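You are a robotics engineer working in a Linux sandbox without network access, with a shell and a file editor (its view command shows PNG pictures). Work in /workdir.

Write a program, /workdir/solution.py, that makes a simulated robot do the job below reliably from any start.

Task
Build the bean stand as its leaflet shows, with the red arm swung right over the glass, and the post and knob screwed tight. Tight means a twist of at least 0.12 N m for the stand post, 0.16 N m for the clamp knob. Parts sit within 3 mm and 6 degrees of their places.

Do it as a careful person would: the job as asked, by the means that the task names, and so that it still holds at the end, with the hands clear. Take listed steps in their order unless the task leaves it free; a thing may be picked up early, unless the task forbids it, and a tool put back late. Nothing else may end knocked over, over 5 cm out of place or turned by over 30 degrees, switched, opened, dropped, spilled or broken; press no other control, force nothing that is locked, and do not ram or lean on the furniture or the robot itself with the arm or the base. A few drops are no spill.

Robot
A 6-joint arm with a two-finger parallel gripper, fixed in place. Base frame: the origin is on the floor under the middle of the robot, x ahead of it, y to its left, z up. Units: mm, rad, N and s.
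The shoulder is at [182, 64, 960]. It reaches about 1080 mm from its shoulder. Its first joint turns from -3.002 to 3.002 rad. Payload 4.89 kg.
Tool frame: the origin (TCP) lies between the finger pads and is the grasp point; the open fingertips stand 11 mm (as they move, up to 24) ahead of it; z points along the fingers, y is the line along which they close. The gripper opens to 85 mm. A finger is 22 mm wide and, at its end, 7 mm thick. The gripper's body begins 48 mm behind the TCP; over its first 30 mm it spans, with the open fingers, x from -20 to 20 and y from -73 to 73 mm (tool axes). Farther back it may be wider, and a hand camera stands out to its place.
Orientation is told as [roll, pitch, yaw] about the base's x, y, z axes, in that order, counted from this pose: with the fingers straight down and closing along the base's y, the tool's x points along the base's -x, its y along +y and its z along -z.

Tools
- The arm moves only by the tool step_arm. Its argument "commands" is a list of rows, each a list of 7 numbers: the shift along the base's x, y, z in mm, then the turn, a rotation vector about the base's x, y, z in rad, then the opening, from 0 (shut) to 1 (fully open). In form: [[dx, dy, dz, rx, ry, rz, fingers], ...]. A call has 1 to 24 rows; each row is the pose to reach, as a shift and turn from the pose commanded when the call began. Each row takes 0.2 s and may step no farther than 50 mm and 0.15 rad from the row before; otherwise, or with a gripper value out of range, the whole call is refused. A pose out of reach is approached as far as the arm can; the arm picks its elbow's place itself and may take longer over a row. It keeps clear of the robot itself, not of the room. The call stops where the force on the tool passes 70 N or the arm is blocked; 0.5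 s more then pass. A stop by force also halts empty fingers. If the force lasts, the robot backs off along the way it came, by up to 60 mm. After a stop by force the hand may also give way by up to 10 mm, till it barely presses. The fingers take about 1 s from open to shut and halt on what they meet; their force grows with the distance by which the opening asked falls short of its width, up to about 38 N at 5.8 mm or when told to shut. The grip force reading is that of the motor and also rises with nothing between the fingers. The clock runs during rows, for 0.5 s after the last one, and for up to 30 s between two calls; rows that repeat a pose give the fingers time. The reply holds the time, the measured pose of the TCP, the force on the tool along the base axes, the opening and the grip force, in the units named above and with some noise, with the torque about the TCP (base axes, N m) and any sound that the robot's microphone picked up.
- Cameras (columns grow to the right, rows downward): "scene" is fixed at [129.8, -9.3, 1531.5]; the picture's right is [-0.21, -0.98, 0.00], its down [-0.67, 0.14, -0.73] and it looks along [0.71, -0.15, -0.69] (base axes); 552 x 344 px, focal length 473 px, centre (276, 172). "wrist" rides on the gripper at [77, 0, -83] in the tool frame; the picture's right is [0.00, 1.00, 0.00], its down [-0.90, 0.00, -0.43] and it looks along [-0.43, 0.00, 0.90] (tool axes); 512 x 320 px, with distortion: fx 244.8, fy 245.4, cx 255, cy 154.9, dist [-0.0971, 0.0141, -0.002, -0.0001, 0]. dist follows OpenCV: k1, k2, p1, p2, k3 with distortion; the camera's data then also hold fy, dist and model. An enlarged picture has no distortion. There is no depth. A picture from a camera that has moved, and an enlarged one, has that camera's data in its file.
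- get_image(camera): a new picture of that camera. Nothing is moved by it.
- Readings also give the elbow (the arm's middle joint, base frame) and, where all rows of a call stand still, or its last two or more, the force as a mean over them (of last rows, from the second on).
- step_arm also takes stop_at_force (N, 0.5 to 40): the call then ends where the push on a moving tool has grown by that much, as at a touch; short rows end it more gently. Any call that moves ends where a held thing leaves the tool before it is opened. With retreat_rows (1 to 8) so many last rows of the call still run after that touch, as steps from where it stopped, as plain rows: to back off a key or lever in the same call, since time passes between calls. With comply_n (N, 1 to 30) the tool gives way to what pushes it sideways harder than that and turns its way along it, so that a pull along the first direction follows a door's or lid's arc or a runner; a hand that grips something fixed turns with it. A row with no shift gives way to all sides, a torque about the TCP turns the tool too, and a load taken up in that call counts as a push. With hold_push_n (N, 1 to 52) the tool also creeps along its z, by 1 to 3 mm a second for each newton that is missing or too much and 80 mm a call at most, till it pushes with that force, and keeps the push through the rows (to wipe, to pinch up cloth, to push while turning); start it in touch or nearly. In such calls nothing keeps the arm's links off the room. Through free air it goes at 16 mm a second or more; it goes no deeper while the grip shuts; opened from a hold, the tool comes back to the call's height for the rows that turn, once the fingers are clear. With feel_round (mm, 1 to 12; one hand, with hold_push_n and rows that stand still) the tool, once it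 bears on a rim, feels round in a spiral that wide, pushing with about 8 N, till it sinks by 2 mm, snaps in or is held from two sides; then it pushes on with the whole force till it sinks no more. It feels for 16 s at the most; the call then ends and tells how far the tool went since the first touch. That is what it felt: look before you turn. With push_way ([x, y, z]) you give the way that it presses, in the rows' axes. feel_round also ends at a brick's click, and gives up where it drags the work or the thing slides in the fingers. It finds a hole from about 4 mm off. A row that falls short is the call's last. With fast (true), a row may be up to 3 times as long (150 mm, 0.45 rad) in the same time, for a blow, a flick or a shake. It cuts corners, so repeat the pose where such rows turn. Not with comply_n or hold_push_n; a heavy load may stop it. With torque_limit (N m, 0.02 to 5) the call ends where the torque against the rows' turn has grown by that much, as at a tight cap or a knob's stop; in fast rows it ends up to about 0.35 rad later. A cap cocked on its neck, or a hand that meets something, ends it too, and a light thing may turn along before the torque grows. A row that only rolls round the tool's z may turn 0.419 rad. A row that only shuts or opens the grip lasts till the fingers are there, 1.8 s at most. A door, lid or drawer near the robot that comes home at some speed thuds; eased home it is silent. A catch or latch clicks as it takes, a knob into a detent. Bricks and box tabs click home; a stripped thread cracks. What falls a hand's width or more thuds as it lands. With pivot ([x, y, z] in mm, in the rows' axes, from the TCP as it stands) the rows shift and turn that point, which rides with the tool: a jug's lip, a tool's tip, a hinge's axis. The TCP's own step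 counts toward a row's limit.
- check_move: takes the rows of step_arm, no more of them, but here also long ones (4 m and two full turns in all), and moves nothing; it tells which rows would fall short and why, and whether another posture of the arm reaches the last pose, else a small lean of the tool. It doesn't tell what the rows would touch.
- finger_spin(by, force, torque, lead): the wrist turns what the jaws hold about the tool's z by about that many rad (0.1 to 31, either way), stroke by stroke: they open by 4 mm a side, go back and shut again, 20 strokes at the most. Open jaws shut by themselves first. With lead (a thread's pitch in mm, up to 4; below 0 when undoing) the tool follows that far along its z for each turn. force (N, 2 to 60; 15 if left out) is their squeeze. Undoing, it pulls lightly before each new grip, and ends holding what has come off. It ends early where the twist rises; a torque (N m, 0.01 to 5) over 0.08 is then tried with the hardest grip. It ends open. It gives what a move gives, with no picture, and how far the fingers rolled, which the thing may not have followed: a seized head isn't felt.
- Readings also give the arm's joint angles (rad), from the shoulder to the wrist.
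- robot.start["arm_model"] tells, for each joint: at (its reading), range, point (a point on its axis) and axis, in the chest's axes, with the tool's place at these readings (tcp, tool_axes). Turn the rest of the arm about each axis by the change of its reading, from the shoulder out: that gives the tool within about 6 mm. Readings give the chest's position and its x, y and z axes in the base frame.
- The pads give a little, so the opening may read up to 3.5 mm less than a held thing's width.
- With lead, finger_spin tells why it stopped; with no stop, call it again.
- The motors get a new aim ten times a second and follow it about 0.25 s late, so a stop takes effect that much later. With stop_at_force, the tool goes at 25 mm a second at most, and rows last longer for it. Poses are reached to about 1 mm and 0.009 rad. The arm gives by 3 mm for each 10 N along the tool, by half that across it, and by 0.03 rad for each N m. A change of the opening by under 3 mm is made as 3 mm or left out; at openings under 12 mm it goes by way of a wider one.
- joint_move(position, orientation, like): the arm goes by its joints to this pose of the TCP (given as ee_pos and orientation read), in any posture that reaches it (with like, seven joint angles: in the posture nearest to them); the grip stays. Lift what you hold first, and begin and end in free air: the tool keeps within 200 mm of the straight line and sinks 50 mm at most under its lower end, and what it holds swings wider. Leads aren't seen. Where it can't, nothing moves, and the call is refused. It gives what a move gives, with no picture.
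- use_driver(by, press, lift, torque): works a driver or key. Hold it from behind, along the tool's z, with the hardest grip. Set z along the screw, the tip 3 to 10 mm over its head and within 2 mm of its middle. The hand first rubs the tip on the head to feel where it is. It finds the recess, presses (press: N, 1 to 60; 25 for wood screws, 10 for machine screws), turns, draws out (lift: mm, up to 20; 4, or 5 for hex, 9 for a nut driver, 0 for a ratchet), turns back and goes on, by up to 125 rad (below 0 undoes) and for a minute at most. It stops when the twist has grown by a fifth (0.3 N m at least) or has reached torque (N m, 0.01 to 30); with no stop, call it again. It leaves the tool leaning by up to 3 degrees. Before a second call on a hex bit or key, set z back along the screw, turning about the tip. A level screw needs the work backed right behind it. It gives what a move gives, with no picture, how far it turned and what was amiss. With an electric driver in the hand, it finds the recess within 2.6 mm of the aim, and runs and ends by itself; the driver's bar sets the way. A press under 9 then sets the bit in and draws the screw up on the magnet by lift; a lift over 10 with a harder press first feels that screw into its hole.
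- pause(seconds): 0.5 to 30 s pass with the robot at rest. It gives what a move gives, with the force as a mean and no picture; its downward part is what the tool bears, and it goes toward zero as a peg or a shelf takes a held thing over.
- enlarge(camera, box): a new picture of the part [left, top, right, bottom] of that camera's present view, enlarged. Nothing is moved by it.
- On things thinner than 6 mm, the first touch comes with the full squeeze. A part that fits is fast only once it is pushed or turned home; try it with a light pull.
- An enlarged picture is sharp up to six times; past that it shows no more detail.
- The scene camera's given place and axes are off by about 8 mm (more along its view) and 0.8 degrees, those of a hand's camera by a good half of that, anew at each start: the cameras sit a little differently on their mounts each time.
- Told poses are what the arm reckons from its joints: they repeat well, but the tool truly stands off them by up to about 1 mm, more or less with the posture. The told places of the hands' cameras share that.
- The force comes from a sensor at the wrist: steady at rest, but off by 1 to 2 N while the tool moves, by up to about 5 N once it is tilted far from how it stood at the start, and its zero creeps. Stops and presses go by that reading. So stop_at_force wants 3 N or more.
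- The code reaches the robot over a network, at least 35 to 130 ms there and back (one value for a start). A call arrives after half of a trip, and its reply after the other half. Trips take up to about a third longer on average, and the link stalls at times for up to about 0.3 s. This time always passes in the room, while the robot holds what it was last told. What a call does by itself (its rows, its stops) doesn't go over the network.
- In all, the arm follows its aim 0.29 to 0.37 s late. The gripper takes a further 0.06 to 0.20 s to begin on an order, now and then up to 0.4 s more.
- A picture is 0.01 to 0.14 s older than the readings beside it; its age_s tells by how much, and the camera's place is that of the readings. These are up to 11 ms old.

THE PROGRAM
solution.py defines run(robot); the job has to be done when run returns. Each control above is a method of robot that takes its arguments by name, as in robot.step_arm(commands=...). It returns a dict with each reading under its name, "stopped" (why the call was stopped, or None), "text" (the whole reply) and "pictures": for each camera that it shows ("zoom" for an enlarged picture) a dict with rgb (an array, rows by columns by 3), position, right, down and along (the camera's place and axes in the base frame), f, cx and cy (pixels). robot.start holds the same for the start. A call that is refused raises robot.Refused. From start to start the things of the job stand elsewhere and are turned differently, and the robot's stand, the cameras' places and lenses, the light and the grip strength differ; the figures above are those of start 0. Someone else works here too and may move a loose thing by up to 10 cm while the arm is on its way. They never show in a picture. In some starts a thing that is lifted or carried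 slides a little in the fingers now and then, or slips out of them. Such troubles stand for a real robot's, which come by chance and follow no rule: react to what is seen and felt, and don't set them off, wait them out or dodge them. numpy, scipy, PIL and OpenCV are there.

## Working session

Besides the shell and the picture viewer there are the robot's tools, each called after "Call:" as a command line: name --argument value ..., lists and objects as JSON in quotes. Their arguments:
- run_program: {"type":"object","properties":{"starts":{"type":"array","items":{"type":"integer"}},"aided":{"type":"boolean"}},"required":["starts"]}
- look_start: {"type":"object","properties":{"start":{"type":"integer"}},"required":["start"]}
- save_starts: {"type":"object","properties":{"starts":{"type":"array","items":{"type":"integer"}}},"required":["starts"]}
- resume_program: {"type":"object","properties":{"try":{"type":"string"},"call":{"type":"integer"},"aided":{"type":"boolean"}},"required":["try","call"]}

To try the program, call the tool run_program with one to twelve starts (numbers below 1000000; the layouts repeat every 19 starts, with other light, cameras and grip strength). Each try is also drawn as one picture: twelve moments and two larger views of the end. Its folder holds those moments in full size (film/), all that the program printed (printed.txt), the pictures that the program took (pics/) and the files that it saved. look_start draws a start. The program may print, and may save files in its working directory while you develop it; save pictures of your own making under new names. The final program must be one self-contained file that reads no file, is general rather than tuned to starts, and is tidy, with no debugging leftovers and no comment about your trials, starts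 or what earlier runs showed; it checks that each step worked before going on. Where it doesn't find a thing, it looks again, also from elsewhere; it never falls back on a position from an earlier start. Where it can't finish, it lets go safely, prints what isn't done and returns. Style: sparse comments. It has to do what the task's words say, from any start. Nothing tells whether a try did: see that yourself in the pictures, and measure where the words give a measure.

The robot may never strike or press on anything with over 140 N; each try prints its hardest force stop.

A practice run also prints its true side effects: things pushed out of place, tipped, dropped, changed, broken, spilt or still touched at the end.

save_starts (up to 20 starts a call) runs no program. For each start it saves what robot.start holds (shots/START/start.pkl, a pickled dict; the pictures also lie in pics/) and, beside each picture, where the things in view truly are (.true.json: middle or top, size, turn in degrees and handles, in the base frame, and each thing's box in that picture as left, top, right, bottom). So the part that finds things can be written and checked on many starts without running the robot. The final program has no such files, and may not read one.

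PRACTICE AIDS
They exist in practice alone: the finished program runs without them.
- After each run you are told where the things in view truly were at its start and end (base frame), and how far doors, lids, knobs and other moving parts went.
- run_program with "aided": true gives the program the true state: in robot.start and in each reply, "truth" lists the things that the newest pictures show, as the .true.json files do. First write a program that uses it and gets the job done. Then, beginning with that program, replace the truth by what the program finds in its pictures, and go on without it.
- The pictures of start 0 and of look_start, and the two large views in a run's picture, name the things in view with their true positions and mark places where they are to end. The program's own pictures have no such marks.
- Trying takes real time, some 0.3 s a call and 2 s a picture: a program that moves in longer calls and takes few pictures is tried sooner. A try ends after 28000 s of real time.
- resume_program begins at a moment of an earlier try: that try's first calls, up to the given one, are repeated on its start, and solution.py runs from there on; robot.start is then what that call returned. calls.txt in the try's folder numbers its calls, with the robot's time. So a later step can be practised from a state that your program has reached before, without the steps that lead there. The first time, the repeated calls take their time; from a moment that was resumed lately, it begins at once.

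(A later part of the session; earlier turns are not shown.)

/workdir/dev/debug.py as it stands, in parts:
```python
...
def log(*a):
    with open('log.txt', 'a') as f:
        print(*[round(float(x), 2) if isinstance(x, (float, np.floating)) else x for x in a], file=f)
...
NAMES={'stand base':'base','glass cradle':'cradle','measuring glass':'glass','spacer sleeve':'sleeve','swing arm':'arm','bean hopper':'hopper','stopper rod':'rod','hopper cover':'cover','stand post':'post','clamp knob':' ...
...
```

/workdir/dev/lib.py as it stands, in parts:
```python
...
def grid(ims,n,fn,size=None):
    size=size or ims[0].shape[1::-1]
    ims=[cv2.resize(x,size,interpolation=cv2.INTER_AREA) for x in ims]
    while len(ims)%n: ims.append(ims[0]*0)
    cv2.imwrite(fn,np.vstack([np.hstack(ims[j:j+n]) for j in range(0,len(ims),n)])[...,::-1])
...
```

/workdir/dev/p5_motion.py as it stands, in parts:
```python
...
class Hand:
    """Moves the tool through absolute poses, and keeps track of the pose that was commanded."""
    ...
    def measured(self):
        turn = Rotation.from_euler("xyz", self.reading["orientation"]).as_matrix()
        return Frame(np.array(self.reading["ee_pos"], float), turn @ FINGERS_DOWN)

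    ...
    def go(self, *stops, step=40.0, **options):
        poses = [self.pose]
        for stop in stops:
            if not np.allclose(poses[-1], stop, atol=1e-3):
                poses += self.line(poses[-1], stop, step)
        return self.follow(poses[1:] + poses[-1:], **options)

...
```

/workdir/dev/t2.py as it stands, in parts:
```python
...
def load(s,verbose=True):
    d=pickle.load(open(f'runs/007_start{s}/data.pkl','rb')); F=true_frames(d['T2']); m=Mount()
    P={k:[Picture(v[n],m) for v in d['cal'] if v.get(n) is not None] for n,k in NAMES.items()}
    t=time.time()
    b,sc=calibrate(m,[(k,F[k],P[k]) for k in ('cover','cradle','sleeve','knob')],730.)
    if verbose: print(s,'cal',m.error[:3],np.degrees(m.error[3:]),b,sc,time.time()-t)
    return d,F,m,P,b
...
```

```bash
cd /workdir && cat dev/p7_job.py
```

```text
# ---------------------------------------------------------------- the job

@dataclass
class Grasp:
    width: float   # between the pads
    tips: float    # height of the fingertips over the part's foot
    depth: float   # from the fingertips to the middle of the contact
    x: float = 0.0  # along the part
    shut: float = 0.0  # the opening asked for


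GRASPS = {
    "cradle": Grasp(58, 8.5, 8), "glass": Grasp(57, 47, 18, shut=52), "post": Grasp(12, 82, 18),
    "sleeve": Grasp(21.5, 8, 11), "arm": Grasp(14, 3.5, 5, x=50), "knob": Grasp(35.7, 5, 7),
    "hopper": Grasp(56, 58, 13), "rod": Grasp(12, 76, 14), "cover": Grasp(23.5, 12.5, 5.5),
}


POST_BY_ITS_BODY = Grasp(20, 63.5, 4)


@dataclass
class Seat:
    on: str        # the part that takes it
    x: float       # where along that part
    height: float  # of its foot over that part's foot, when home
    entry: float   # how far above home it first meets anything
    turns: float = 0.0  # of its thread


SEATS = {
    "cradle": Seat("base", SPAN, 14.2, 5), "glass": Seat("cradle", 0, 4.2, 20),
    "post": Seat("base", 0, 14.3, 9.5, turns=3), "sleeve": Seat("post", 0, 71.2, 61),
    "arm": Seat("post", 0, 101.2, 31), "knob": Seat("post", 0, 122.8, 9.5, turns=6),
    "hopper": Seat("arm", SPAN, -16.0, 30), "rod": Seat("hopper", 0, 22.0, 12), "cover": Seat("hopper", 0, 78.8, 49),
}
THREAD_PITCH = 1.25
SNUG, FIRM = 0.07, 0.26
TIGHT = {"post": 0.12, "knob": 0.16}


def in_hand(grasp, tilt, flip=False):
    """A part's frame in the tool's, when it is taken upright with the tool tilted so."""
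    height = grasp.tips + grasp.depth * np.cos(tilt) + 8 * abs(np.sin(tilt))
    axes = tool_frame([0, 0, 0, 0, tilt]).axes.T @ spin(UP * np.pi * flip)
    contact = np.array([0, 0, tip_reach(grasp.width) - grasp.depth])
    return Frame(contact - axes @ [grasp.x, 0, height], axes)


def pose_for(hold, foot, yaw):
    """The pose that stands a held part upright with its foot at that point."""
    axis = FINGERS_DOWN @ hold.axes[:, 2]
    pose = np.array([0, 0, 0, yaw, -np.arctan2(axis[0], axis[2])])
    pose[:3] = foot - tool_frame(pose).outer(hold.at)
    return pose


class Job:
    def __init__(self, robot):
        self.robot, self.hand, self.mount = robot, Hand(robot), Mount()
        self.linkage = self.hand.linkage
        self.lens_data = robot.start["pictures"]["wrist"]
        self.bench = BENCH_GUESS
        self.frames = {}
        self.fixtures = np.empty((0, 3))
        self.held, self.hold = None, None
        self.done = []

    # ---- looking

    def view(self):
        data = self.robot.get_image(camera="wrist")["pictures"]["wrist"]
        return Picture(data, self.mount, self.hand.opening)

    def expected_view(self, tool, opening):
        """The picture's geometry with the tool at that frame."""
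        lens = tool @ Frame(LENS_AT, LENS_AXES.T)
        data = dict(self.lens_data, position=lens.at, right=lens.axes[:, 0], down=lens.axes[:, 1],
                    along=lens.axes[:, 2])
        return Picture(data, self.mount, opening)

    def close_up(self, points, margin=5.0):
        """An enlarged picture that takes in these points."""
        whole = self.expected_view(self.hand.measured, self.hand.opening)
        uv = np.clip(whole.pixels(points), 0, whole.size)
        half = (uv.max(0) - uv.min(0)) / 2 + margin * whole.scale(points.mean(0)) + 2
        half = whole.size / 2 * np.clip((2 * half / whole.size).max(), 1 / 6, 0.98)
        middle = np.clip((uv.max(0) + uv.min(0)) / 2, half + 1, whole.size - half - 1)
        box = [int(v) for v in (*(middle - half), *(middle + half))]
        data = self.robot.enlarge(camera="wrist", box=box)["pictures"]["zoom"]
        return Picture(data, self.mount, self.hand.opening)

    def picture_of(self, shape, frame, margin=5.0):
        whole = self.expected_view(self.hand.measured, self.hand.opening)
        points = outline(whole, shape, frame)[0]
        if len(points) < 12:
            raise Trouble("the part is out of view")
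        return self.close_up(frame.outer(points), margin)

    def screens(self, name, tool):
        """The other parts that may hide some of this one."""
        near = [(SHAPES[other], frame) for other, frame in self.frames.items()
                if other not in (name, self.held) and not SHAPES[other].clear
                and name in self.frames and apart(frame.at, self.frames[name].at) < 200]
        if self.held not in (None, name):
            near.append((SHAPES[self.held], tool @ self.hold))
        return near

    def measure(self, name, slide=4.0):
        """Fits a standing part in an enlarged picture, and notes its frame."""
        shape, frame = SHAPES[name], self.frames[name]
        picture = self.picture_of(shape, frame, slide + 3)
        others = self.screens(name, picture.tool)
        frame = slide_onto(picture, shape, frame, slide, others)
        lean = 0.03 if name in self.done and name in ("arm", "hopper", "rod", "cover") else 0.0
        doubt = [2, 2, 1.5 if name in self.done else 0.3, lean, lean, 0.03 * (name in ("base", "arm"))]
        frame, share, _ = fit_part([picture], shape, frame, doubt, others=others)
        note("measure", name, picture, shape, frame, share, others, np.degrees(frame.axes[:2, 2]), frame.at - self.frames[name].at)
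        if share < 0.3:
            raise Trouble(f"the {name} is not where it was expected")
        if name == "base":
            for other in self.done:
                self.frames[other] = frame @ self.frames["base"].inverse() @ self.frames[other]
        self.frames[name] = frame
        return frame

    def measure_hold(self):
        """Sees how the held part sits in the fingers."""
        shape = SHAPES[self.held]
        picture = self.picture_of(shape, self.hand.measured @ self.hold, 8.0)
        tool = picture.tool
        grasp = GRASPS[self.held]
        contact = tool @ Frame(UP * (tip_reach(grasp.width) - grasp.depth))
        slides = combinations(np.arange(-3, 3.1), 0, np.arange(-3, 12.1), 0, np.arange(-8, 9) * 0.025, 0)
        costs = np.abs(slides) @ [0.01, 0, 0.004, 0, 0.2, 0]
        frame = search(picture, shape, tool @ self.hold, slides, 1.0, pivot=contact, costs=costs)
        frame, share, _ = fit_part([picture], shape, frame, [1, 0.4, 1, 0.004, 0.02, 0.004], axes=tool.axes)
        hold = tool.inverse() @ frame
        note("hold", self.held, picture, shape, frame, share, (), hold.at - self.hold.at,
             np.degrees(Rotation.from_matrix(hold.axes @ self.hold.axes.T).as_rotvec()))
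        if share < 0.25:
            raise Trouble(f"the {self.held} is not seen in the fingers")
        self.hold = hold
        return frame

    # ---- planning

    def relief(self, without=()):
        tops = [frame.outer(SHAPES[name].cover) for name, frame in self.frames.items()
                if name not in without and name != self.held]
        return Relief(np.vstack([self.fixtures, *tops]), self.bench)

    def carried(self):
        """Points on the hand and under what it holds, in tool axes."""
        points = hand_points(self.hand.opening)
        if self.held:
            points = np.vstack([points, self.hold.outer(SHAPES[self.held].cover[::5] * [1, 1, 0])])
        return points

    def route(self, start, goal):
        """Stops that lead to a pose over everything on the way, but no higher than that needs."""
        relief, points = self.relief(), self.carried()
        for tuck, legs in [(0, 1), (0, 2), (0, 4), (40, 1), (80, 1), (80, 2), (140, 2), (200, 3)]:
            corners = [start, self.tucked(start, tuck), self.tucked(goal, tuck), goal] if tuck else [start, goal]
            marks = np.vstack([np.linspace(a, b, legs + 1)[:-1] for a, b in zip(corners[:-1], corners[1:])] + [goal])
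            stops = []
            for a, b in zip(marks[:-1], marks[1:]):
                way = np.linspace(a, b, int(apart(a, b) / 12 + np.hypot(*(a - b)[3:]) / 0.08) + 2)
                least = max(pose[2] + relief.rise(tool_frame(pose).outer(points)) for pose in way)
                way[:, 2] = np.linspace(max(a[2], least), max(b[2], least), len(way))
                if min(self.linkage.spare(pose) for pose in way) < 0:
                    break
                stops += [way[0], way[-1]]
            else:
                return [*stops, goal]
        raise Trouble("no way within reach")

    def travel(self, goal):
        if not self.hand.go(*self.route(self.hand.pose, goal), step=32.0 if self.held else 48.0):
            raise Trouble("the arm was stopped on its way")

    def tucked(self, pose, by):
        """The pose drawn in toward the robot, if it lies far out."""
        out = pose[:2] - self.linkage.pivot[:2]
        radius = min(np.linalg.norm(out), self.linkage.length + 50 - by)
        return np.array([*(self.linkage.pivot[:2] + unit(out) * radius), *pose[2:]])

    def choose_yaw(self, relief, hold, foot, opening, rise, yaws=None, sweep=(0.0,), sight=None):
        """The best yaw for having a part, held so, at that foot: its cost and itself."""
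        points = hand_points(opening)
        bearing = self.linkage.bearing(foot)
        if yaws is None:
            yaws = bearing + np.arange(-22, 23) * 0.13
        else:
            yaws = [bearing + wrap(yaw - bearing) for yaw in yaws]
        best = (np.inf, None)
        for yaw in yaws:
            poses = [pose_for(hold, foot, yaw + turn) for turn in sweep]
            spare = min(self.linkage.spare(pose + [0, 0, up, 0, 0]) for pose in poses for up in (0, rise))
            if spare < 0:
                continue
            room = min(relief.clearance(tool_frame(pose).outer(points)) for pose in poses)
            if room < 0:
                continue
            cost = 60 / (room + 2) + 40 / (spare + 4) + 0.5 * abs(yaw - bearing)
            if cost < best[0] and sight is not None:
                eye = tool_frame(poses[0] + [0, 0, rise, 0, 0]).outer(LENS_AT)
                cost += 3 * (relief.rise(np.linspace(sight, eye, 30)[8:]) > 15)
            best = min(best, (cost, yaw), key=lambda choice: choice[0])
        return best

    def home(self, name):
        """The frame at which a part is to end."""
        seat = SEATS[name]
        under = self.frames[seat.on]
        foot = under.outer([seat.x, 0, seat.height])
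        return upright(foot, self.frames["base"].yaw) if name == "arm" else Frame(foot, under.axes)

    def mouth(self, name):
        """Where the part's foot first meets anything on its way home."""
        if name == "cover":
            return self.frames["rod"].outer(UP * SHAPES["rod"].height)
        return self.home(name).outer(UP * SEATS[name].entry)

    def hover(self, name):
        """How far above home the part is clear of all that it goes into."""
        return 75.0 if name == "rod" else SEATS[name].entry + 15

    def look_height(self, name):
        grasp = GRASPS[name]
        return SHAPES[name].height - grasp.tips + 45

    def choose_place(self, name, hold):
        seat, home = SEATS[name], self.home(name)
        yaws = [home.yaw - (tool_frame(pose_for(hold, home.at, 0.0)) @ hold).yaw] if name == "arm" else None
        sweep = (0.0, -0.9, -1.8, -2.6) if seat.turns else (0.0,)
        in_line = [other for other in self.done if apart(self.frames[other].at, home.at) < 15]
        relief = self.relief([name, "base", *in_line])
        return self.choose_yaw(relief, hold, home.at, GRASPS[name].width + 14, self.hover(name), yaws, sweep)

    def vantage(self, name, pose, mouth):
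        """A pose near the given one from which the held part hides little of this one about its mouth."""
        shape, frame, relief = SHAPES[name], self.frames[name], self.relief()
        best = (-1, None)
        for back, side in [(45, 0), (30, 0), (30, 35), (30, -35), (0, 50), (0, -50), (-25, 55), (-25, -55), (0, 0)]:
            shifted = pose + [*(heading(pose[3]) * back + heading(pose[3] + np.pi / 2) * side), 0, 0]
            shifted[2] += max(relief.rise(tool_frame(shifted).outer(self.carried())) - 10, 0)
            if self.linkage.spare(shifted) < 0:
                continue
            tool = tool_frame(shifted)
            points = outline(self.expected_view(tool, self.hand.opening), shape, frame, self.screens(name, tool))[0]
            seen = np.sum(np.linalg.norm(frame.outer(points) - mouth, axis=1) < 40)
            best = max(best, (seen * (1 - abs(side) / 500 - (shifted[2] - pose[2]) / 300), shifted),
                       key=lambda choice: choice[0])
        if best[1] is None:
            raise Trouble(f"no way to look at the {name}")
        return best[1]

    def choose_grasp(self, name):
        """The hold and the yaw for taking a part, such that it can be put in as it is held."""
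        frame, grasp = self.frames[name], GRASPS[name]
        relief = self.relief([name])
        best = (np.inf, None, None)
        for tilt in (0.0,) if SEATS[name].turns else (0.0, 0.15, -0.15, 0.3, -0.3, 0.42, -0.42, 0.52, 0.62, 0.72):
            for flip in (False, True) if name == "arm" else (False,):
                cost = 12 * abs(tilt) + 2 * (name == "arm" and flip)
                if cost + 5 > best[0]:
                    continue
                hold = in_hand(grasp, tilt, flip)
                yaws = [frame.yaw - np.pi * flip] if name == "arm" else None
                taking, yaw = self.choose_yaw(relief, hold, frame.at, min(grasp.width + 22, FULL_OPENING),
                                              self.look_height(name), yaws,
                                              sight=frame.at + UP * SHAPES[name].height)
                if yaw is not None:
                    cost += taking + self.choose_place(name, hold)[0]
                    best = min(best, (cost, hold, yaw), key=lambda choice: choice[0])
        if best[1] is None:
            raise Trouble(f"no way to take the {name}")
        return best[1:]

    # ---- handling

    def straddle(self, name, hold, yaw, opening):
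        """Comes down round a standing part with open fingers, looking at it on the way."""
        hand = self.hand
        hand.grip(min(opening, FULL_OPENING))
        above = np.array([0, 0, self.look_height(name), 0, 0])
        self.travel(pose_for(hold, self.frames[name].at, yaw) + above)
        before = self.frames[name]
        moved_by_truth(self, name)
        frame = self.measure(name, 6.0)
        turn = wrap(frame.yaw - before.yaw) * (name == "arm")
        goal = pose_for(hold, frame.at, yaw + turn)
        hand.go(goal + above, goal + above - [0, 0, 35, 0, 0])
        if not hand.go(goal, stop_at_force=6):
            raise Trouble(f"the fingers met something on the way down to the {name}")

    def pick(self, name):
        hand, grasp = self.hand, GRASPS[name]
        hold, yaw = self.choose_grasp(name)
        self.straddle(name, hold, yaw, grasp.width + 22)
        hand.grip(grasp.shut)
        log("gripped", name, hand.measured.inner(self.frames[name].at) - hold.at, hand.opening, hand.reading["gripper_force"], hand.pose[3:])
        if abs(hand.opening - grasp.width + 0.8) > 3:
            raise Trouble(f"the fingers missed the {name}")
        self.held, self.hold = name, hold

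    def bring(self, name):
        """Brings the held part to just over its seat. Returns the yaw to put it in with."""
        hand, seat = self.hand, SEATS[name]
        yaw = self.choose_place(name, self.hold)[1]
        if yaw is None:
            raise Trouble(f"no way to put the {name} in as it is held")
        guide = "rod" if name == "cover" else seat.on
        over = pose_for(self.hold, self.home(name).at + UP * self.hover(name), yaw)
        self.travel(self.vantage(guide, over, self.mouth(name)))
        for other in dict.fromkeys(["base"] * (name == "arm") + [seat.on, guide]):
            self.measure(other)
        self.measure_hold()
        if name == "arm":
            yaw += wrap(self.home(name).yaw - (tool_frame(pose_for(self.hold, UP, yaw)) @ self.hold).yaw)
        goal = pose_for(self.hold, self.mouth(name) + UP * 4, yaw)
        above = [*goal[:2], hand.pose[2], *goal[3:]]
        hand.go(above, *[goal] * (name != "rod"), step=20)
        part = self.measure_hold()
        log("over seat", name, part.at - self.mouth(name), np.degrees(part.axes[:2, 2]), goal[3:])
        return yaw

    def insert(self, name):
        hand, seat = self.hand, SEATS[name]
        yaw = self.bring(name)
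        home, mouth = self.home(name), self.mouth(name)
        stops = [pose_for(self.hold, foot, yaw) for foot in (mouth + UP * 3, mouth - UP * 3, home.at - UP * 4)]
        if hand.go(*stops, step=5, stop_at_force=6):
            hand.go([*hand.pose[:2], hand.measured.at[2], *hand.pose[3:]])
        short = (hand.measured @ self.hold).at - home.at
        log("inserted", name, short, hand.reading["contact_force"], hand.reading["stopped"])
        if short[2] > seat.turns * THREAD_PITCH + 3.5:
            raise Trouble(f"the {name} did not go in")
        self.held = None
        self.frames[name] = home
        self.done.append(name)
        if seat.turns:
            self.run_down(2 * np.pi * seat.turns - 2.6)
            if name == "knob":
                self.twist(SNUG, 0.04)
        hand.grip(GRASPS[name].width + 14)
        hand.go(hand.raised(self.look_height(name) - 15 + 25 * (name in ("sleeve", "cover"))), step=20)
        frame = self.measure(name, 3.0)
        log("placed", name, frame.at - home.at, np.degrees(frame.axes[:2, 2]), np.degrees(wrap(frame.yaw - home.yaw)))

    def run_down(self, angle):
        """Spins the held part down the free length of its thread."""
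        while angle > 0.3:
            reading = self.robot.finger_spin(by=min(angle, 15.6), force=25, torque=0.08, lead=THREAD_PITCH)
            self.hand.reading = reading
            self.hand.adopt()
            log(reading["text"].splitlines()[-3:], self.hand.pose)
            if "stopped" in reading["text"]:
                return
            angle -= float(reading["fingers rolled"])

    def felt_twist(self):
        return float(np.mean([self.robot.pause(seconds=0.5)["moment"][2] for _ in range(3)]))

    def twist(self, torque, pace, enough=None):
        """Slowly turns what stands between the open fingers until it resists. Returns the twist that it took."""
        hand = self.hand
        opening, enough = hand.opening, enough or torque
        first = self.linkage.bearing(hand.pose) + 1.6
        advance = -pace * np.array([0, 0, THREAD_PITCH / (2 * np.pi), 1, 0])
        for _ in range(3):
            hand.go([*hand.pose[:3], first, 0.0])
            rest, felt = self.felt_twist(), 0.0
            hand.grip(0)
            while hand.pose[3] > first - 3.2:
                free = hand.follow([hand.pose + k * advance for k in range(1, 23)], torque_limit=max(torque - felt, 0.05))
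                before, felt = felt, self.felt_twist() - rest
                log("  twist", hand.pose[3], felt, hand.reading["stopped"], hand.reading["contact_force"])
                if felt > 0.8 * torque or min(before, felt) > enough or (not free and felt > 0.5 * torque):
                    hand.grip(opening)
                    return felt
            hand.grip(opening)
        raise Trouble("the thread does not take")

    def tighten(self, name):
        grasp = POST_BY_ITS_BODY if name == "post" else GRASPS[name]
        hold = in_hand(grasp, 0.0)
        yaw = self.choose_place(name, hold)[1]
        self.straddle(name, hold, yaw, grasp.width + 14)
        twist = self.twist(FIRM, 0.04 if name == 'post' else 0.025, 1.2 * TIGHT[name])
        self.hand.go(self.hand.raised(self.look_height(name)), step=20)
        log("tightened", name, twist, true_yaws(self.robot))
        self.measure("base")
        frame = self.measure(name)
        log("placed", name, frame.at - self.home(name).at)

    def swing_arm(self):
        """Swings the arm over the glass, if it has turned away."""
        hand = self.hand
        for _ in range(4):
            hold, yaw = self.choose_grasp("arm")
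            self.travel(pose_for(hold, self.frames["arm"].at, yaw) + [0, 0, self.look_height("arm") + 30, 0, 0])
            self.measure("base")
            arm = self.frames["arm"]
            picture = self.picture_of(SHAPES["arm"], arm, 25)
            others = self.screens("arm", picture.tool)
            turns = combinations(0, 0, [-1, 0, 1], 0, [0, 0.025, 0.05], np.arange(-0.3, 0.3, 0.008))
            self.frames["arm"] = search(picture, SHAPES["arm"], upright(arm.at, arm.yaw), turns, 1.2, others,
                                        upright(arm.at, arm.yaw))
            off = wrap(self.home("arm").yaw - self.measure("arm", 1.5).yaw)
            log("arm off by", np.degrees(off), true_yaws(self.robot))
            if abs(off) < 0.014:
                return
            self.straddle("arm", hold, yaw + wrap(self.frames["arm"].yaw - arm.yaw), GRASPS["arm"].width + 22)
            hand.grip(0)
            hub = self.frames["arm"].at
            off = wrap(self.home("arm").yaw - self.frames["arm"].yaw) + 0.004
            arc = [pose_for(hold, hub, hand.pose[3] + turn) for turn in np.linspace(0, off, 6)]
            hand.follow(arc + arc[-1:], stop_at_force=6)
            hand.grip(GRASPS["arm"].width + 14)
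            self.frames["arm"] = moved(self.frames["arm"], np.array([0, 0, 0, 0, 0, off]))
        raise Trouble("the arm does not stay over the glass")

    def calibrate_camera(self):
        """Looks at a few round parts from many sides to learn how the camera sits."""
        names = ("cover", "cradle", "knob", "sleeve")
        name = min(names, key=lambda n: abs(apart(self.frames[n].at, self.linkage.pivot) - 600) + 25 * names.index(n))
        target = self.frames[name].at
        bearing = self.linkage.bearing(target)
        pictures = {n: [] for n in names}
        for yaw, tilt, distance, back in [(0, 0, 330, 0.1), (0, -0.35, 260, 0.0), (-1.5, 0, 230, 0), (-1.5, 0.45, 330, 0),
                                          (0, 0.45, 230, 0), (0, 0, 170, 0), (1.5, 0, 330, 0.1), (1.5, 0.45, 230, 0),
                                          (2.8, 0, 230, 0), (2.8, 0.45, 330, 0)]:
            pose = np.array([0, 0, 0, bearing + yaw, tilt])
            sight = unit(LENS_AXES[2] - back * LENS_AXES[1])
            pose[:3] = target - tool_frame(pose).outer(LENS_AT + distance * sight)
            if self.linkage.spare(pose) < 5 or self.relief().clearance(tool_frame(pose).outer(hand_points(85))) < 22:
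                continue
            try:
                self.travel(pose)
            except Trouble as trouble:
                log(trouble)
                continue
            whole = self.expected_view(self.hand.measured, self.hand.opening)
            seen = [n for n in names if whole.shows(self.frames[n].outer(circle(36, 15))).all()]
            for n in sorted(seen, key=lambda n: (n != name, len(pictures[n])))[:2]:
                pictures[n].append(self.picture_of(SHAPES[n], self.frames[n], 12))
        sightings = [(n, self.frames[n], pictures[n]) for n in names if len(pictures[n]) > 1]
        bench, scatter = calibrate(self.mount, sightings, self.bench)
        log("calibrated", self.mount.error[:3], np.degrees(self.mount.error[3:]), bench, scatter, [(n, len(p)) for n, _, p in sightings])
        for frame in self.frames.values():
            frame.at[2] += bench - self.bench
        self.bench = bench
```

```bash
cd /workdir && cat dev/debug.py dev/aided_main.py dev/lib.py dev/notes.py dev/mk.sh dev/exp1.py
```

```text
import pickle, time, traceback
np.set_printoptions(precision=2, suppress=True, linewidth=200)
_N = [0]
def log(*a):
    with open('log.txt', 'a') as f:
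        print(*[round(float(x), 2) if isinstance(x, (float, np.floating)) else x for x in a], file=f)
def note(kind, name, pic, shape, frame, share, others, *more):
    _N[0] += 1
    log(f"  [{_N[0]}]", kind, name, frame.at, share, *more)
    im = cv2.resize((255 * (pic.rgb / 255) ** 0.8).astype('u1'), None, fx=1.5, fy=1.5, interpolation=cv2.INTER_CUBIC)
    for u in outline(pic, shape, frame, others)[1]:
        cv2.circle(im, tuple(np.round(((u + .5) * 1.5 - .5) * 16).astype(int)), 16, (0, 255, 0), -1, cv2.LINE_AA, 4)
    cv2.putText(im, f"{_N[0]} {kind} {name} {share:.2f}", (5, 25), 0, 0.9, (255, 0, 255), 2)
    cv2.imwrite(f"n{_N[0]:03d}_{kind}_{name}.jpg", im[..., ::-1])
NAMES={'stand base':'base','glass cradle':'cradle','measuring glass':'glass','spacer sleeve':'sleeve','swing arm':'arm','bean hopper':'hopper','stopper rod':'rod','hopper cover':'cover','stand post':'post','clamp knob':'knob'}
def true_frames(T):
    out={}
    for t in T:
        k=NAMES.get(t['name'])
        if not k: continue
        yaw=np.radians(t['yaw']); p=np.array([*t['centre'][:2],t['foot_top_z'][0]])
        if k=='base': p=p-55*heading(yaw)
        if k=='arm': p=p-53*heading(yaw)
        out[k]=upright(p,yaw)
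    return out
def true_yaws(robot):
    d = {NAMES.get(t['name']): t for t in robot.get_image(camera='wrist').get('truth', [])}
    return {n: d[n]['yaw'] for n in ('base', 'post', 'arm', 'knob') if n in d}
def moved_by_truth(job, name):
    T = true_frames(job.robot.get_image(camera='wrist')['truth'])
    for n, f in T.items():
        if n not in job.done and apart(f.at, job.frames[n].at) > 6:
            log("MOVED", n, f.at - job.frames[n].at, np.degrees(wrap(f.yaw - job.frames[n].yaw)), "while going for", name)
            job.frames[n] = upright([*f.at[:2], job.frames[n].at[2]], f.yaw)
            if n == name: raise Trouble("moved")
def run(robot):
    try:
        run1(robot)
    except Exception as e:
        log(traceback.format_exc()); print('FAILED', repr(e))
def run1(robot):
    job = Job(robot)
    job.frames = true_frames(robot.start['truth'])
    P, Q = job.frames['post'].at, job.frames['rod'].at
    v = unit((Q - P) * [1, 1, 0]); u = np.cross(v, UP); O = P * [1, 1, 0] + UP * 730
    pts = [O + u * a + v * (250 + h * 0.55) + UP * h for a in np.arange(-46, 380, 4) for h in np.arange(0, 266, 4)]
    pts += [O + u * a + v * b + UP * 35 for a in np.arange(-25, 26, 3) for b in np.arange(-30, 160, 3)]
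    job.fixtures = np.array(pts)
    job.hand.go([*job.hand.pose[:2], 1060, 0, 0])
    job.calibrate_camera()
    for name in SEATS:
        try:
            try:
                job.pick(name)
            except Trouble as t:
                if str(t) != "moved": raise
                job.pick(name)
            job.insert(name)
            if name == "knob":
                job.swing_arm()
            if SEATS[name].turns:
                job.tighten(name)
            if name == "knob":
                job.swing_arm()
        except Dropped:
            print("DROPPED", name)
            log("DROPPED", name, job.hand.reading['t'], job.hand.pose, job.hand.reading['text'].splitlines()[-2:])
            robot.pause(seconds=3)
            log([t for c in ('scene', 'wrist') for t in robot.get_image(camera=c)['truth'] if NAMES.get(t['name']) == name])
            return
    job.hand.go(job.hand.raised(20))
    print("ALL DONE")
import glob,pickle,sys,time
import numpy as np
np.set_printoptions(precision=2,suppress=True,linewidth=200)
for _f in sorted(glob.glob('/workdir/dev/p[0-9]_*.py')): exec(compile(open(_f).read(),_f,'exec'))
NAMES={'stand base':'base','glass cradle':'cradle','measuring glass':'glass','spacer sleeve':'sleeve','swing arm':'arm','bean hopper':'hopper','stopper rod':'rod','hopper cover':'cover','stand post':'post','clamp knob':'knob'}
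def true_frames(T):
    out={}
    for n,k in NAMES.items():
        if n not in T: continue
        t=T[n]; yaw=np.radians(t['yaw']); p=np.array([*t['centre'][:2],t['foot_top_z'][0]])
        if k=='base': p=p-55*heading(yaw)
        if k=='arm': p=p-53*heading(yaw)
        out[k]=upright(p,yaw)
    return out
def draw(pic,shape,frame,s=2,col=(0,255,0),im=None,others=()):
    if im is None: im=cv2.resize((255*(pic.rgb/255)**0.8).astype('u1'),None,fx=s,fy=s,interpolation=cv2.INTER_CUBIC)
    p,uv,n=outline(pic,shape,frame,others)
    for u in uv: cv2.circle(im,tuple(np.round(((u+.5)*s-.5)*16).astype(int)),16,col,-1,cv2.LINE_AA,4)
    return im
def grid(ims,n,fn,size=None):
    size=size or ims[0].shape[1::-1]
    ims=[cv2.resize(x,size,interpolation=cv2.INTER_AREA) for x in ims]
    while len(ims)%n: ims.append(ims[0]*0)
    cv2.imwrite(fn,np.vstack([np.hstack(ims[j:j+n]) for j in range(0,len(ims),n)])[...,::-1])
import json,os
def saved(run,mount,opening=85):
    out=[]
    for f in sorted(glob.glob(f'/workdir/runs/{run}/pics/*_zoom.json')+glob.glob(f'/workdir/runs/{run}/pics/*_wrist.json')):
        d=json.load(open(f)); d['rgb']=cv2.imread(f[:-4]+'png')[...,::-1]; out.append(Picture(d,mount,opening)); out[-1].file=os.path.basename(f)
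    return out
def noted(run,i,m,opening):
    P=[p for p in saved(run,m,opening) if 'zoom' in p.file]
    ref=cv2.resize(cv2.imread(glob.glob(f'/workdir/runs/{run}/n{i:03d}_*.jpg')[0]),(64,40),interpolation=cv2.INTER_AREA)[...,::-1].astype(float)
    return min(P,key=lambda p:np.abs(cv2.resize(255*(p.rgb/255)**.8,(64,40),interpolation=cv2.INTER_AREA)-ref).mean())
def mount_of(run):
    for fn in ('log.txt','printed.txt'):
        if os.path.exists(f'/workdir/runs/{run}/{fn}'):
            for l in open(f'/workdir/runs/{run}/{fn}'):
                if l.startswith('calibrated'):
                    v=[float(x) for x in re.findall(r'-?\d+\.\d*',l)[:6]]; m=Mount(); m.error=np.r_[v[:3],np.radians(v[3:])]; return m
import sys,glob,cv2,numpy as np
d=sys.argv[1]; ids=[]
for a in sys.argv[2:]:
    ids+=list(range(int(a.split('-')[0]),int(a.split('-')[-1])+1))
f=[x for i in ids for x in glob.glob(f'/workdir/runs/{d}/n{i:03d}_*.jpg')]
n=2 if len(f)<=4 else 3 if len(f)<=12 else 4
w={2:640,3:512,4:400}[n]
ims=[cv2.resize(cv2.imread(x),(w,w*5//8),interpolation=cv2.INTER_AREA) for x in f]
while len(ims)%n: ims.append(ims[0]*0)
cv2.imwrite('/workdir/v/a.png',np.vstack([np.hstack(ims[j:j+n]) for j in range(0,len(ims),n)]))
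cd /workdir; cat dev/p[0-9]_*.py dev/debug.py dev/${1:-aided_main}.py > solution.py; python3 -m py_compile solution.py
def tr(robot, names):
    T = robot.get_image(camera='wrist')['truth'] + robot.get_image(camera='scene')['truth']
    d = {NAMES.get(t['name']): t for t in T}
    return [d[n]['yaw'] for n in names if n in d], d['arm']['foot_top_z']
def run(robot):
    h = Hand(robot)
    N = ['knob', 'arm', 'sleeve', 'post', 'base']
    log(tr(robot, N))
    h.grip(50)
    h.go(h.raised(50))
    P = np.array([803.9, 109.2, 873.0])
    def pose(a): a = np.radians(a); return np.array([*(P + 55 * heading(a)), a, 0])
    h.go(pose(-61) + [0, 0, 60, 0, 0]); h.grip(36)
    h.go(pose(-61)); h.grip(0)
    log(tr(robot, N))
    for a in list(np.arange(-59.5, -43, 1.5)) + list(np.arange(-46, -52, -1.5)):
        h.go(pose(a))
        r = robot.pause(seconds=0.5)
        f = np.array(r['mean force']); M = np.array(r['moment'])
        log(a, f, M, M[2] + np.cross(0.055 * heading(np.radians(a)), f)[2], tr(robot, N))
    h.grip(36)
    log(tr(robot, N))
```

```bash
cd /workdir && for s in 4 9 13 0; do echo "=== $s"; cat runs/017_start$s/log.txt | cut -c1-220 | tail -32; done
```

```text
=== 4
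['chest axes: [[1.0, 0.0, 0.0], [0.0, 1.0, 0.0], [0.0, 0.0, 1.0]]', 'fingers rolled: 15.603', 'strokes: 7'] [747.7  100.8  851.8    0.05   0.02]
['chest axes: [[1.0, 0.0, 0.0], [0.0, 1.0, 0.0], [0.0, 0.0, 1.0]]', 'fingers rolled: 0.646', 'strokes: 1'] [747.8  100.7  851.6   -0.59   0.02]
  [15] measure post [746.81 101.5  746.49] 0.73 [0. 0.] [0.01 0.87 1.41]
placed post [0.01 0.87 1.41] [0. 0.] 0.0
  [16] measure post [746.51 101.14 746.52] 0.8 [0. 0.] [-0.29 -0.36  0.03]
  twist 0.67 0.01 None [3.2, 0.8, 2.2]
  twist -0.21 0.01 None [3.3, 1.3, 2.3]
  twist -1.09 0.14 None [2.6, 1.7, 2.7]
  twist -1.41 -0.13 stopped in row 10: the torque grew by the amount asked; the commanded pose is now the measured one [1.0, 0.6, 0.1]
  twist -2.29 0.21 None [0.5, -0.2, 0.0]
tightened post 0.21 {'base': -38.0, 'post': -66.0, 'arm': -59.0, 'knob': -31.0}
  [17] measure base [747.11 101.98 730.32] 0.72 [0. 0.] [ 0.31  1.35 -0.46]
  [18] measure post [747.14 101.57 745.11] 0.71 [0. 0.] [ 0.32 -0.93 -0.94]
placed post [ 0.03 -0.41  0.5 ]
  [19] measure sleeve [734.25 -43.26 730.89] 0.96 [0. 0.] [0.25 0.74 0.19]
gripped sleeve [-0.11  0.39  0.35] 22.1 36.8 [0.26 0.  ]
  [20] measure post [747.11 100.81 745.99] 0.85 [0. 0.] [-0.03 -0.76  0.88]
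  [21] hold sleeve [792.02  99.55 893.38] 0.98 [ 0.87 -0.28 -0.67] [-0.02 -0.19  0.  ]
  [22] hold sleeve [747.54 100.91 882.33] 0.99 [-0.09 -0.08  0.16] [ 0.01 -0.    0.  ]
over seat sleeve [0.43 0.1  4.14] [-0.03 -0.1 ] [-0.05  0.  ]
inserted sleeve [ 0.17 -0.43 46.86] [-0.1, 0.5, 0.2] stopped in row 9: the force on the tool changed by as much as was asked; the commanded pose now lies on the row's line, as far along as the tool got
Traceback (most recent call last):
  File "solution.py", line 1134, in run
    run1(robot)
    ~~~~^^^^^^^
  File "solution.py", line 1154, in run1
    job.insert(name)
    ~~~~~~~~~~^^^^^^
  File "solution.py", line 979, in insert
    raise Trouble(f"the {name} did not go in")
<run_path>.Trouble: the sleeve did not go in

=== 9
tightened post 0.28 {'base': 149.0, 'post': -74.0, 'arm': 14.0, 'knob': 132.0}
  [17] measure base [905.91 -21.61 729.49] 0.62 [0. 0.] [-0.41  0.65  0.03]
  [18] measure post [906.37 -21.72 744.78] 0.52 [0. 0.] [ 0.48 -0.3  -0.33]
placed post [ 0.45 -0.11  0.99]
  [19] measure sleeve [ 715.61 -163.25  729.99] 0.94 [0. 0.] [-0.39  0.75  0.04]
gripped sleeve [-0.21 -0.55  0.45] 22.0 38.2 [-0.7  0. ]
  [20] measure post [906.31 -22.14 744.82] 0.76 [0. 0.] [-0.05 -0.42  0.04]
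  [21] hold sleeve [951.46 -29.43 891.16] 0.97 [-0.94  0.02  0.65] [ 0.03 -0.23  0.  ]
  [22] hold sleeve [905.74 -21.14 880.97] 0.95 [ 0.06  0.02 -0.09] [ 0.01 -0.05  0.  ]
over seat sleeve [-0.58  1.    3.95] [-0.01 -0.21] [-0.18  0.  ]
inserted sleeve [ 0.21  0.28 -1.13] [0.1, -0.2, 0.8] stopped in row 19: the force on the tool changed by as much as was asked; the commanded pose now lies on the row's line, as far along as the tool got
  [23] measure sleeve [906.06 -21.35 815.44] 0.87 [0. 0.] [-0.26  0.79 -0.58]
placed sleeve [-0.26  0.79 -0.58] [0. 0.] 0.0
  [24] measure arm [627.66 -73.73 729.57] 0.93 [0. 0.] [ 0.09  0.09 -0.38]
gripped arm [ 0.49 -0.54 -0.34] 14.0 38.2 [0.25 0.  ]
  [25] measure base [907.57 -20.43 729.46] 0.4 [0. 0.] [ 1.66  1.18 -0.03]
  [26] measure post [906.88 -20.7  745.8 ] 0.72 [0. 0.] [-1.1   0.26  1.02]
  [27] hold arm [897.96  23.93 892.53] 0.89 [ 0.16 -0.37  0.  ] [-0.08 -0.01 -0.04]
  [28] hold arm [906.81 -20.38 882.63] 0.95 [ 0.27 -0.05 -0.58] [ 0.02  0.29 -0.07]
over seat arm [-0.07  0.32  4.63] [-0.12  0.17] [2.61 0.  ]
inserted arm [ 0.5  -0.62 15.59] [-0.1, -0.3, -0.7] stopped in row 10: the force on the tool changed by as much as was asked; the commanded pose now lies on the row's line, as far along as the tool got
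Traceback (most recent call last):
  File "solution.py", line 1134, in run
    run1(robot)
    ~~~~^^^^^^^
  File "solution.py", line 1154, in run1
    job.insert(name)
    ~~~~~~~~~~^^^^^^
  File "solution.py", line 979, in insert
    raise Trouble(f"the {name} did not go in")
<run_path>.Trouble: the arm did not go in

=== 13
  [15] measure post [936.54 166.81 745.21] 0.68 [0. 0.] [0.5  0.14 0.09]
placed post [0.5  0.14 0.09] [0. 0.] 0.0
  [16] measure post [936.55 167.11 745.57] 0.68 [0. 0.] [0.01 0.3  0.36]
  twist 0.76 -0.01 None [-3.4, -1.5, 0.3]
  twist -0.12 -0.01 None [-3.8, -1.7, 0.6]
  twist -0.99 -0.06 stopped in row 22: the torque grew by the amount asked; the commanded pose is now the measured one [-0.5, -0.9, -0.3]
  twist -1.29 -0.12 stopped in row 9: the torque grew by the amount asked; the commanded pose is now the measured one [0.5, 0.1, -0.8]
  twist -2.1 -0.17 stopped in row 22: the torque grew by the amount asked; the commanded pose is now the measured one [0.4, -0.2, -0.8]
  twist 1.49 -0.16 stopped in row 5: the torque grew by the amount asked; the commanded pose is now the measured one [0.3, 0.3, -0.3]
  twist 0.61 0.3 None [-0.5, -0.7, -0.3]
tightened post 0.3 {'base': -44.0, 'post': -58.0, 'arm': -56.0, 'knob': 84.0}
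  [17] measure base [935.84 166.26 730.75] 0.7 [0. 0.] [-0.2  -0.41 -0.06]
  [18] measure post [936.43 167.14 745.32] 0.7 [0. 0.] [ 0.08  0.44 -0.19]
placed post [0.59 0.88 0.26]
  [19] measure sleeve [ 924.22 -227.51  730.93] 0.98 [0. 0.] [ 0.22 -0.51  0.09]
gripped sleeve [-0.7  -0.23 -0.11] 21.8 34.1 [-0.41 -0.15]
  [20] measure post [936.21 166.49 745.49] 0.57 [0. 0.] [-0.22 -0.66  0.18]
  [21] hold sleeve [981.47 169.05 892.5 ] 1.0 [ 0.14 -0.11 -0.05] [ 0.03 -0.32 -0.  ]
  [22] hold sleeve [936.35 166.69 882.  ] 1.0 [ 0.03 -0.04 -0.07] [ 0.03 -0.08 -0.  ]
over seat sleeve [0.13 0.2  4.31] [-0.04 -0.05] [ 0.04 -0.14]
inserted sleeve [ 0.37  0.44 47.01] [-0.1, -0.8, -0.3] stopped in row 9: the force on the tool changed by as much as was asked; the commanded pose now lies on the row's line, as far along as the tool got
Traceback (most recent call last):
  File "solution.py", line 1134, in run
    run1(robot)
    ~~~~^^^^^^^
  File "solution.py", line 1154, in run1
    job.insert(name)
    ~~~~~~~~~~^^^^^^
  File "solution.py", line 979, in insert
    raise Trouble(f"the {name} did not go in")
<run_path>.Trouble: the sleeve did not go in

=== 0
calibrated [1.96 5.94 7.54] [-0.5  -0.    0.13] 729.95 0.14 [('cover', 6), ('knob', 10), ('sleeve', 2)]
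  [1] measure cradle [ 987.31 -206.14  729.81] 0.88 [0. 0.] [-0.69 -0.14 -0.13]
gripped cradle [-0.27  0.69  0.88] 58.0 37.7 [-0.36 -0.3 ]
  [2] measure base [893.   131.35 730.16] 0.79 [0. 0.] [-0.39 -0.39  0.22]
  [3] hold cradle [983.93  16.41 787.71] 0.91 [-0.29 -0.09  0.64] [ 0.01 -0.19 -0.  ]
  [4] hold cradle [956.84  54.54 753.15] 0.91 [-0.   -0.01 -0.01] [-0.02  0.01  0.01]
over seat cradle [0.33 0.43 3.78] [-0.06  0.02] [-0.09 -0.3 ]
inserted cradle [ 0.44 -0.35 -0.31] [0.6, -0.5, 0.1] None
  [5] measure cradle [956.49  53.77 744.21] 0.9 [0. 0.] [-0.02 -0.34 -0.15]
placed cradle [-0.02 -0.34 -0.15] [0. 0.] 0.0
  [6] measure glass [1018.99  -63.72  730.38] 0.61 [0. 0.] [-0.01 -0.72  0.43]
gripped glass [-0.47 -0.08  0.76] 55.6 14.1 [-0.21 -0.3 ]
  [7] measure cradle [956.49  53.99 743.86] 0.96 [0. 0.] [-0.    0.21 -0.35]
  [8] hold glass [990.32  85.92 782.43] 0.41 [-0.66 -0.02  1.23] [-0.07 -0.19  0.02]
  [9] hold glass [955.78  54.31 772.58] 0.45 [ 0.27 -0.09 -0.33] [-0.09  0.03  0.03]
over seat glass [-0.71  0.32  4.52] [-0.16 -0.24] [-0.09 -0.3 ]
inserted glass [0.29 0.24 0.26] [0.3, -0.1, 0.6] stopped in row 11: the force on the tool changed by as much as was asked; the commanded pose now lies on the row's line, as far along as the tool got
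  [10] measure glass [955.94  54.68 748.92] 0.61 [0. 0.] [-0.55  0.69  0.86]
placed glass [-0.55  0.69  0.86] [0. 0.] 0.0
  [11] measure post [679.08  98.38 733.99] 0.72 [0. 0.] [ 0.08 -0.62  0.04]
gripped post [ 0.26 -0.08 -0.19] 12.0 37.4 [0.33 0.  ]
DROPPED post 100.6 [916.2  128.1  875.3    0.02   0.  ] ['chest axes: [[1.0, 0.0, 0.0], [0.0, 1.0, 0.0], [0.0, 0.0, 1.0]]', 'stopped in row 22: the held thing left the tool; the commanded pose is now the measured one']
[{'name': 'stand post', 'centre': [755.0, -5.0, 745.0], 'size': [20.0, 20.0, 132.0], 'yaw': -71.0, 'tilt': 100, 'foot_top_z': [722.0, 768.0]}, {'name': 'stand post', 'centre': [755.0, -5.0, 745.0], 'size': [20.0, 20.0, 1
```

```bash
cd /workdir && tail -30 runs/017_start4/calls.txt | cut -c1-200; echo; tail -12 runs/017_start9/calls.txt | cut -c1-200; ls runs/017_start4 | head -50
```

```text
100 217.7 s pause
101 218.7 s pause
102 219.7 s pause
103 223.4 s step_arm
104 224.4 s pause
105 225.5 s pause
106 226.5 s pause
107 234.0 s step_arm
108 235.1 s pause
109 236.1 s pause
110 237.1 s pause
111 238.8 s step_arm
112 241.1 s step_arm
113 241.1 s get_image
114 241.2 s enlarge
115 241.4 s enlarge
116 243.4 s step_arm
117 248.6 s step_arm
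118 250.3 s step_arm
119 250.3 s get_image
120 250.4 s enlarge
121 251.8 s step_arm
122 253.9 s step_arm
123 255.8 s step_arm
124 259.8 s step_arm
125 259.8 s enlarge
126 260.1 s enlarge
127 262.0 s step_arm
128 262.0 s enlarge
129 264.5 s step_arm

158 305.5 s enlarge
159 306.9 s step_arm
160 308.9 s step_arm
161 310.7 s step_arm
162 316.0 s step_arm
163 318.2 s step_arm
164 318.3 s enlarge
165 318.5 s enlarge
166 318.8 s enlarge
167 320.7 s step_arm
168 320.8 s enlarge
169 323.4 s step_arm
calls.txt
film
film.png
log.txt
n001_measure_cradle.jpg
n002_measure_base.jpg
n003_hold_cradle.jpg
n004_hold_cradle.jpg
n005_measure_cradle.jpg
n006_measure_glass.jpg
n007_measure_cradle.jpg
n008_hold_glass.jpg
n009_hold_glass.jpg
n010_measure_glass.jpg
n011_measure_post.jpg
n012_measure_base.jpg
n013_hold_post.jpg
n014_hold_post.jpg
n015_measure_post.jpg
n016_measure_post.jpg
n017_measure_base.jpg
n018_measure_post.jpg
n019_measure_sleeve.jpg
n020_measure_post.jpg
n021_hold_sleeve.jpg
n022_hold_sleeve.jpg
pics
printed.txt
solution.py
```

```bash
cd /workdir && cat > dev/exp1.py <<'EOF'
def run(robot):
    h = Hand(robot); h.order = 0.0
    top = h.pose.copy()
    for opts in (dict(stop_at_force=6), dict(stop_at_force=14), dict(stop_at_force=10, comply_n=1.5), dict(stop_at_force=6, comply_n=1)):
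        for off in ((0, 0), (0.9, 0), (0, -1.5)):
            p = top + [*off, 0, 0, 0]
            h.go(p + [0, 0, 5, 0, 0], p)
            ok = h.go(p - [0, 0, 45, 0, 0], step=5, **opts)
            r = robot.pause(seconds=0.5)
            log(opts, off, ok, h.measured.at - top[:3], np.array(r['mean force']), np.array(r['moment']), h.reading['stopped'])
            h.go([*h.pose[:2], top[2], *top[3:]], step=10)
    log([t for t in robot.get_image(camera='wrist')['truth'] if NAMES.get(t['name']) in ('base', 'post', 'sleeve')])
EOF
sh dev/mk.sh exp1
```

```text
(no output)
```

Call:
resume_program --try "017_start4" --call 128 --aided true

```text
start 4: the program ran to its end; ended at 344 s after 49 calls; force stops 0; side effects: bs spacer is still touched; picture: runs/018_start4/film.png
truly, at the start (base frame, mm): stand base middle [791.0, 67.0, 741.0], turned -38.0 degrees; glass cradle middle [999.0, -140.0, 742.0], turned 173.0 degrees; measuring glass middle [951.0, -38.0, 763.0], turned -58.0 degrees; spacer sleeve middle [734.0, -44.0, 745.0], turned -5.0 degrees; swing arm middle [626.0, 12.0, 741.0], turned -59.0 degrees; bean hopper middle [506.0, 15.0, 772.0], turned 123.0 degrees; stopper rod middle [578.0, 140.0, 806.0], turned -45.0 degrees; hopper cover middle [783.0, -104.0, 742.0], turned 111.0 degrees; stand post middle [537.0, 99.0, 800.0], turned -45.0 degrees; clamp knob middle [687.0, -127.0, 741.0], turned -26.0 degrees; blue bulb adapter middle [387.0, 172.0, 777.0], turned -45.0 degrees; green bulb adapter middle [443.0, 228.0, 777.0], turned -45.0 degrees; red bulb middle [326.0, 233.0, 772.0], turned -45.0 degrees; blue bulb middle [383.0, 289.0, 772.0], turned -45.0 degrees; dome night light middle [265.0, 293.0, 773.0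], turned -45.0 degrees
truly, at the end (base frame, mm): stand base middle [790.0, 67.0, 741.0], turned -38.0 degrees; glass cradle middle [826.0, 39.0, 756.0], turned -171.0 degrees; measuring glass middle [826.0, 39.0, 781.0], turned -55.0 degrees; spacer sleeve middle [747.0, 100.0, 897.0], turned -23.0 degrees; swing arm middle [626.0, 12.0, 741.0], turned -59.0 degrees; bean hopper middle [506.0, 15.0, 772.0], turned 123.0 degrees; stopper rod middle [578.0, 140.0, 806.0], turned -45.0 degrees; hopper cover middle [783.0, -104.0, 742.0], turned 111.0 degrees; stand post middle [747.0, 101.0, 810.0], turned -66.0 degrees; clamp knob middle [697.0, -60.0, 741.0], turned -31.0 degrees; bean stand leaflet middle [898.0, 228.0, 863.0], turned -45.0 degrees; green bulb adapter middle [443.0, 228.0, 777.0], turned -45.0 degrees; blue bulb adapter middle [387.0, 172.0, 777.0], turned -45.0 degrees; lens box middle [951.0, -209.0, 739.0], turned 43.0 degrees; blue bulb middle [383.0, 289.0, 772.0], turned -45.0 degrees; fuse box middle [884.0, -276.0, 739.0], turned 39.0 degrees
truly, parts that move: brown mailer left inner wall turns from 90 (shut) to 0 (open) degrees: 0 at the start, 0 to 0 on the way, 0 at the end; brown mailer left wall top turns from 90 (shut) to 0 (open) degrees: 0 at the start, 0 to 0 on the way, 0 at the end; brown mailer left outer wall turns from 90 (shut) to 0 (open) degrees: -0 at the start, -0 to -0 on the way, -0 at the end; brown mailer left back ear turns from 90 (shut) to 0 (open) degrees: 0 at the start, 0 to 0 on the way, 0 at the end
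```

```bash
cd /workdir && cat runs/018*/log.txt | cut -c1-260
```

```text
{'stop_at_force': 6} (0, 0) False [  0.   -0.1 -18. ] [ 0.01 -0.04  0.47] [-0.03 -0.01 -0.02] stopped in row 7: the force on the tool changed by as much as was asked; the commanded pose now lies on the row's line, as far along as the tool got
{'stop_at_force': 6} (0.9, 0) False [  0.8   0.3 -17.3] [-0.15  0.02  0.15] [-0.03  0.05  0.  ] stopped in row 7: the force on the tool changed by as much as was asked; the commanded pose now lies on the row's line, as far along as the tool got
{'stop_at_force': 6} (0, -1.5) False [  0.4  -1.4 -17.2] [-0.31  0.37  0.27] [ 0.01  0.05 -0.01] stopped in row 7: the force on the tool changed by as much as was asked; the commanded pose now lies on the row's line, as far along as the tool got
{'stop_at_force': 14} (0, 0) True [ -0.4  -0.1 -44.7] [-0.11  0.17  0.64] [-0.02  0.    0.  ] None
{'stop_at_force': 14} (0.9, 0) False [  0.6   0.1 -18.5] [ 0.01  0.33 -0.04] [-0.07 -0.01 -0.03] stopped in row 8: the force on the tool changed by as much as was asked; the commanded pose now lies on the row's line, as far along as the tool got
{'stop_at_force': 14} (0, -1.5) True [ -0.7  -0.4 -43.5] [-2.64  4.53  4.37] [ 0.05 -0.09  0.  ] None
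{'stop_at_force': 10, 'comply_n': 1.5} (0, 0) True [ -0.8   0.  -44.3] [-0.5   0.24  1.21] [-0.04 -0.01 -0.01] None
{'stop_at_force': 10, 'comply_n': 1.5} (0.9, 0) True [ -0.5  -0.1 -43.8] [-1.07  0.31  0.74] [-0.03  0.01  0.  ] None
{'stop_at_force': 10, 'comply_n': 1.5} (0, -1.5) True [ -0.6  -0.1 -43.5] [-0.33  0.8   1.1 ] [-0.03 -0.03  0.  ] None
{'stop_at_force': 6, 'comply_n': 1} (0, 0) True [ -0.6   0.4 -43.7] [ 0.25  0.17 -0.13] [-0.06  0.02 -0.01] None
{'stop_at_force': 6, 'comply_n': 1} (0.9, 0) True [ -0.9   0.2 -43.5] [-0.39  0.04  0.31] [-0.03  0.03  0.  ] None
{'stop_at_force': 6, 'comply_n': 1} (0, -1.5) False [ -0.8  -0.3 -18.4] [ 0.31 -0.08  0.3 ] [0.   0.04 0.  ] stopped in row 8: the force on the tool changed by as much as was asked; the commanded pose now lies on the row's line, as far along as the tool got
[{'name': 'stand base', 'centre': [790.0, 67.0, 741.0], 'size': [190.0, 100.0, 23.0], 'yaw': -38.0, 'tilt': 0, 'foot_top_z': [730.0, 753.0]}, {'name': 'spacer sleeve', 'centre': [747.0, 100.0, 897.0], 'size': [22.0, 21.0, 30.0], 'yaw': -23.0, 'tilt': 3, 'foot_
```

```bash
cd /workdir && cat > dev/t8.py <<'EOF'
exec(open('/workdir/dev/lib.py').read())
D=pickle.load(open('/workdir/runs/007_start5/data.pkl','rb'))
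grid([np.asarray(p['rgb'] if 'rgb' in p else p['pictures']['wrist']['rgb']) for p in D['survey']],3,'/workdir/v/a.png')
EOF
python3 dev/t8.py
```

```text
(no output)
```

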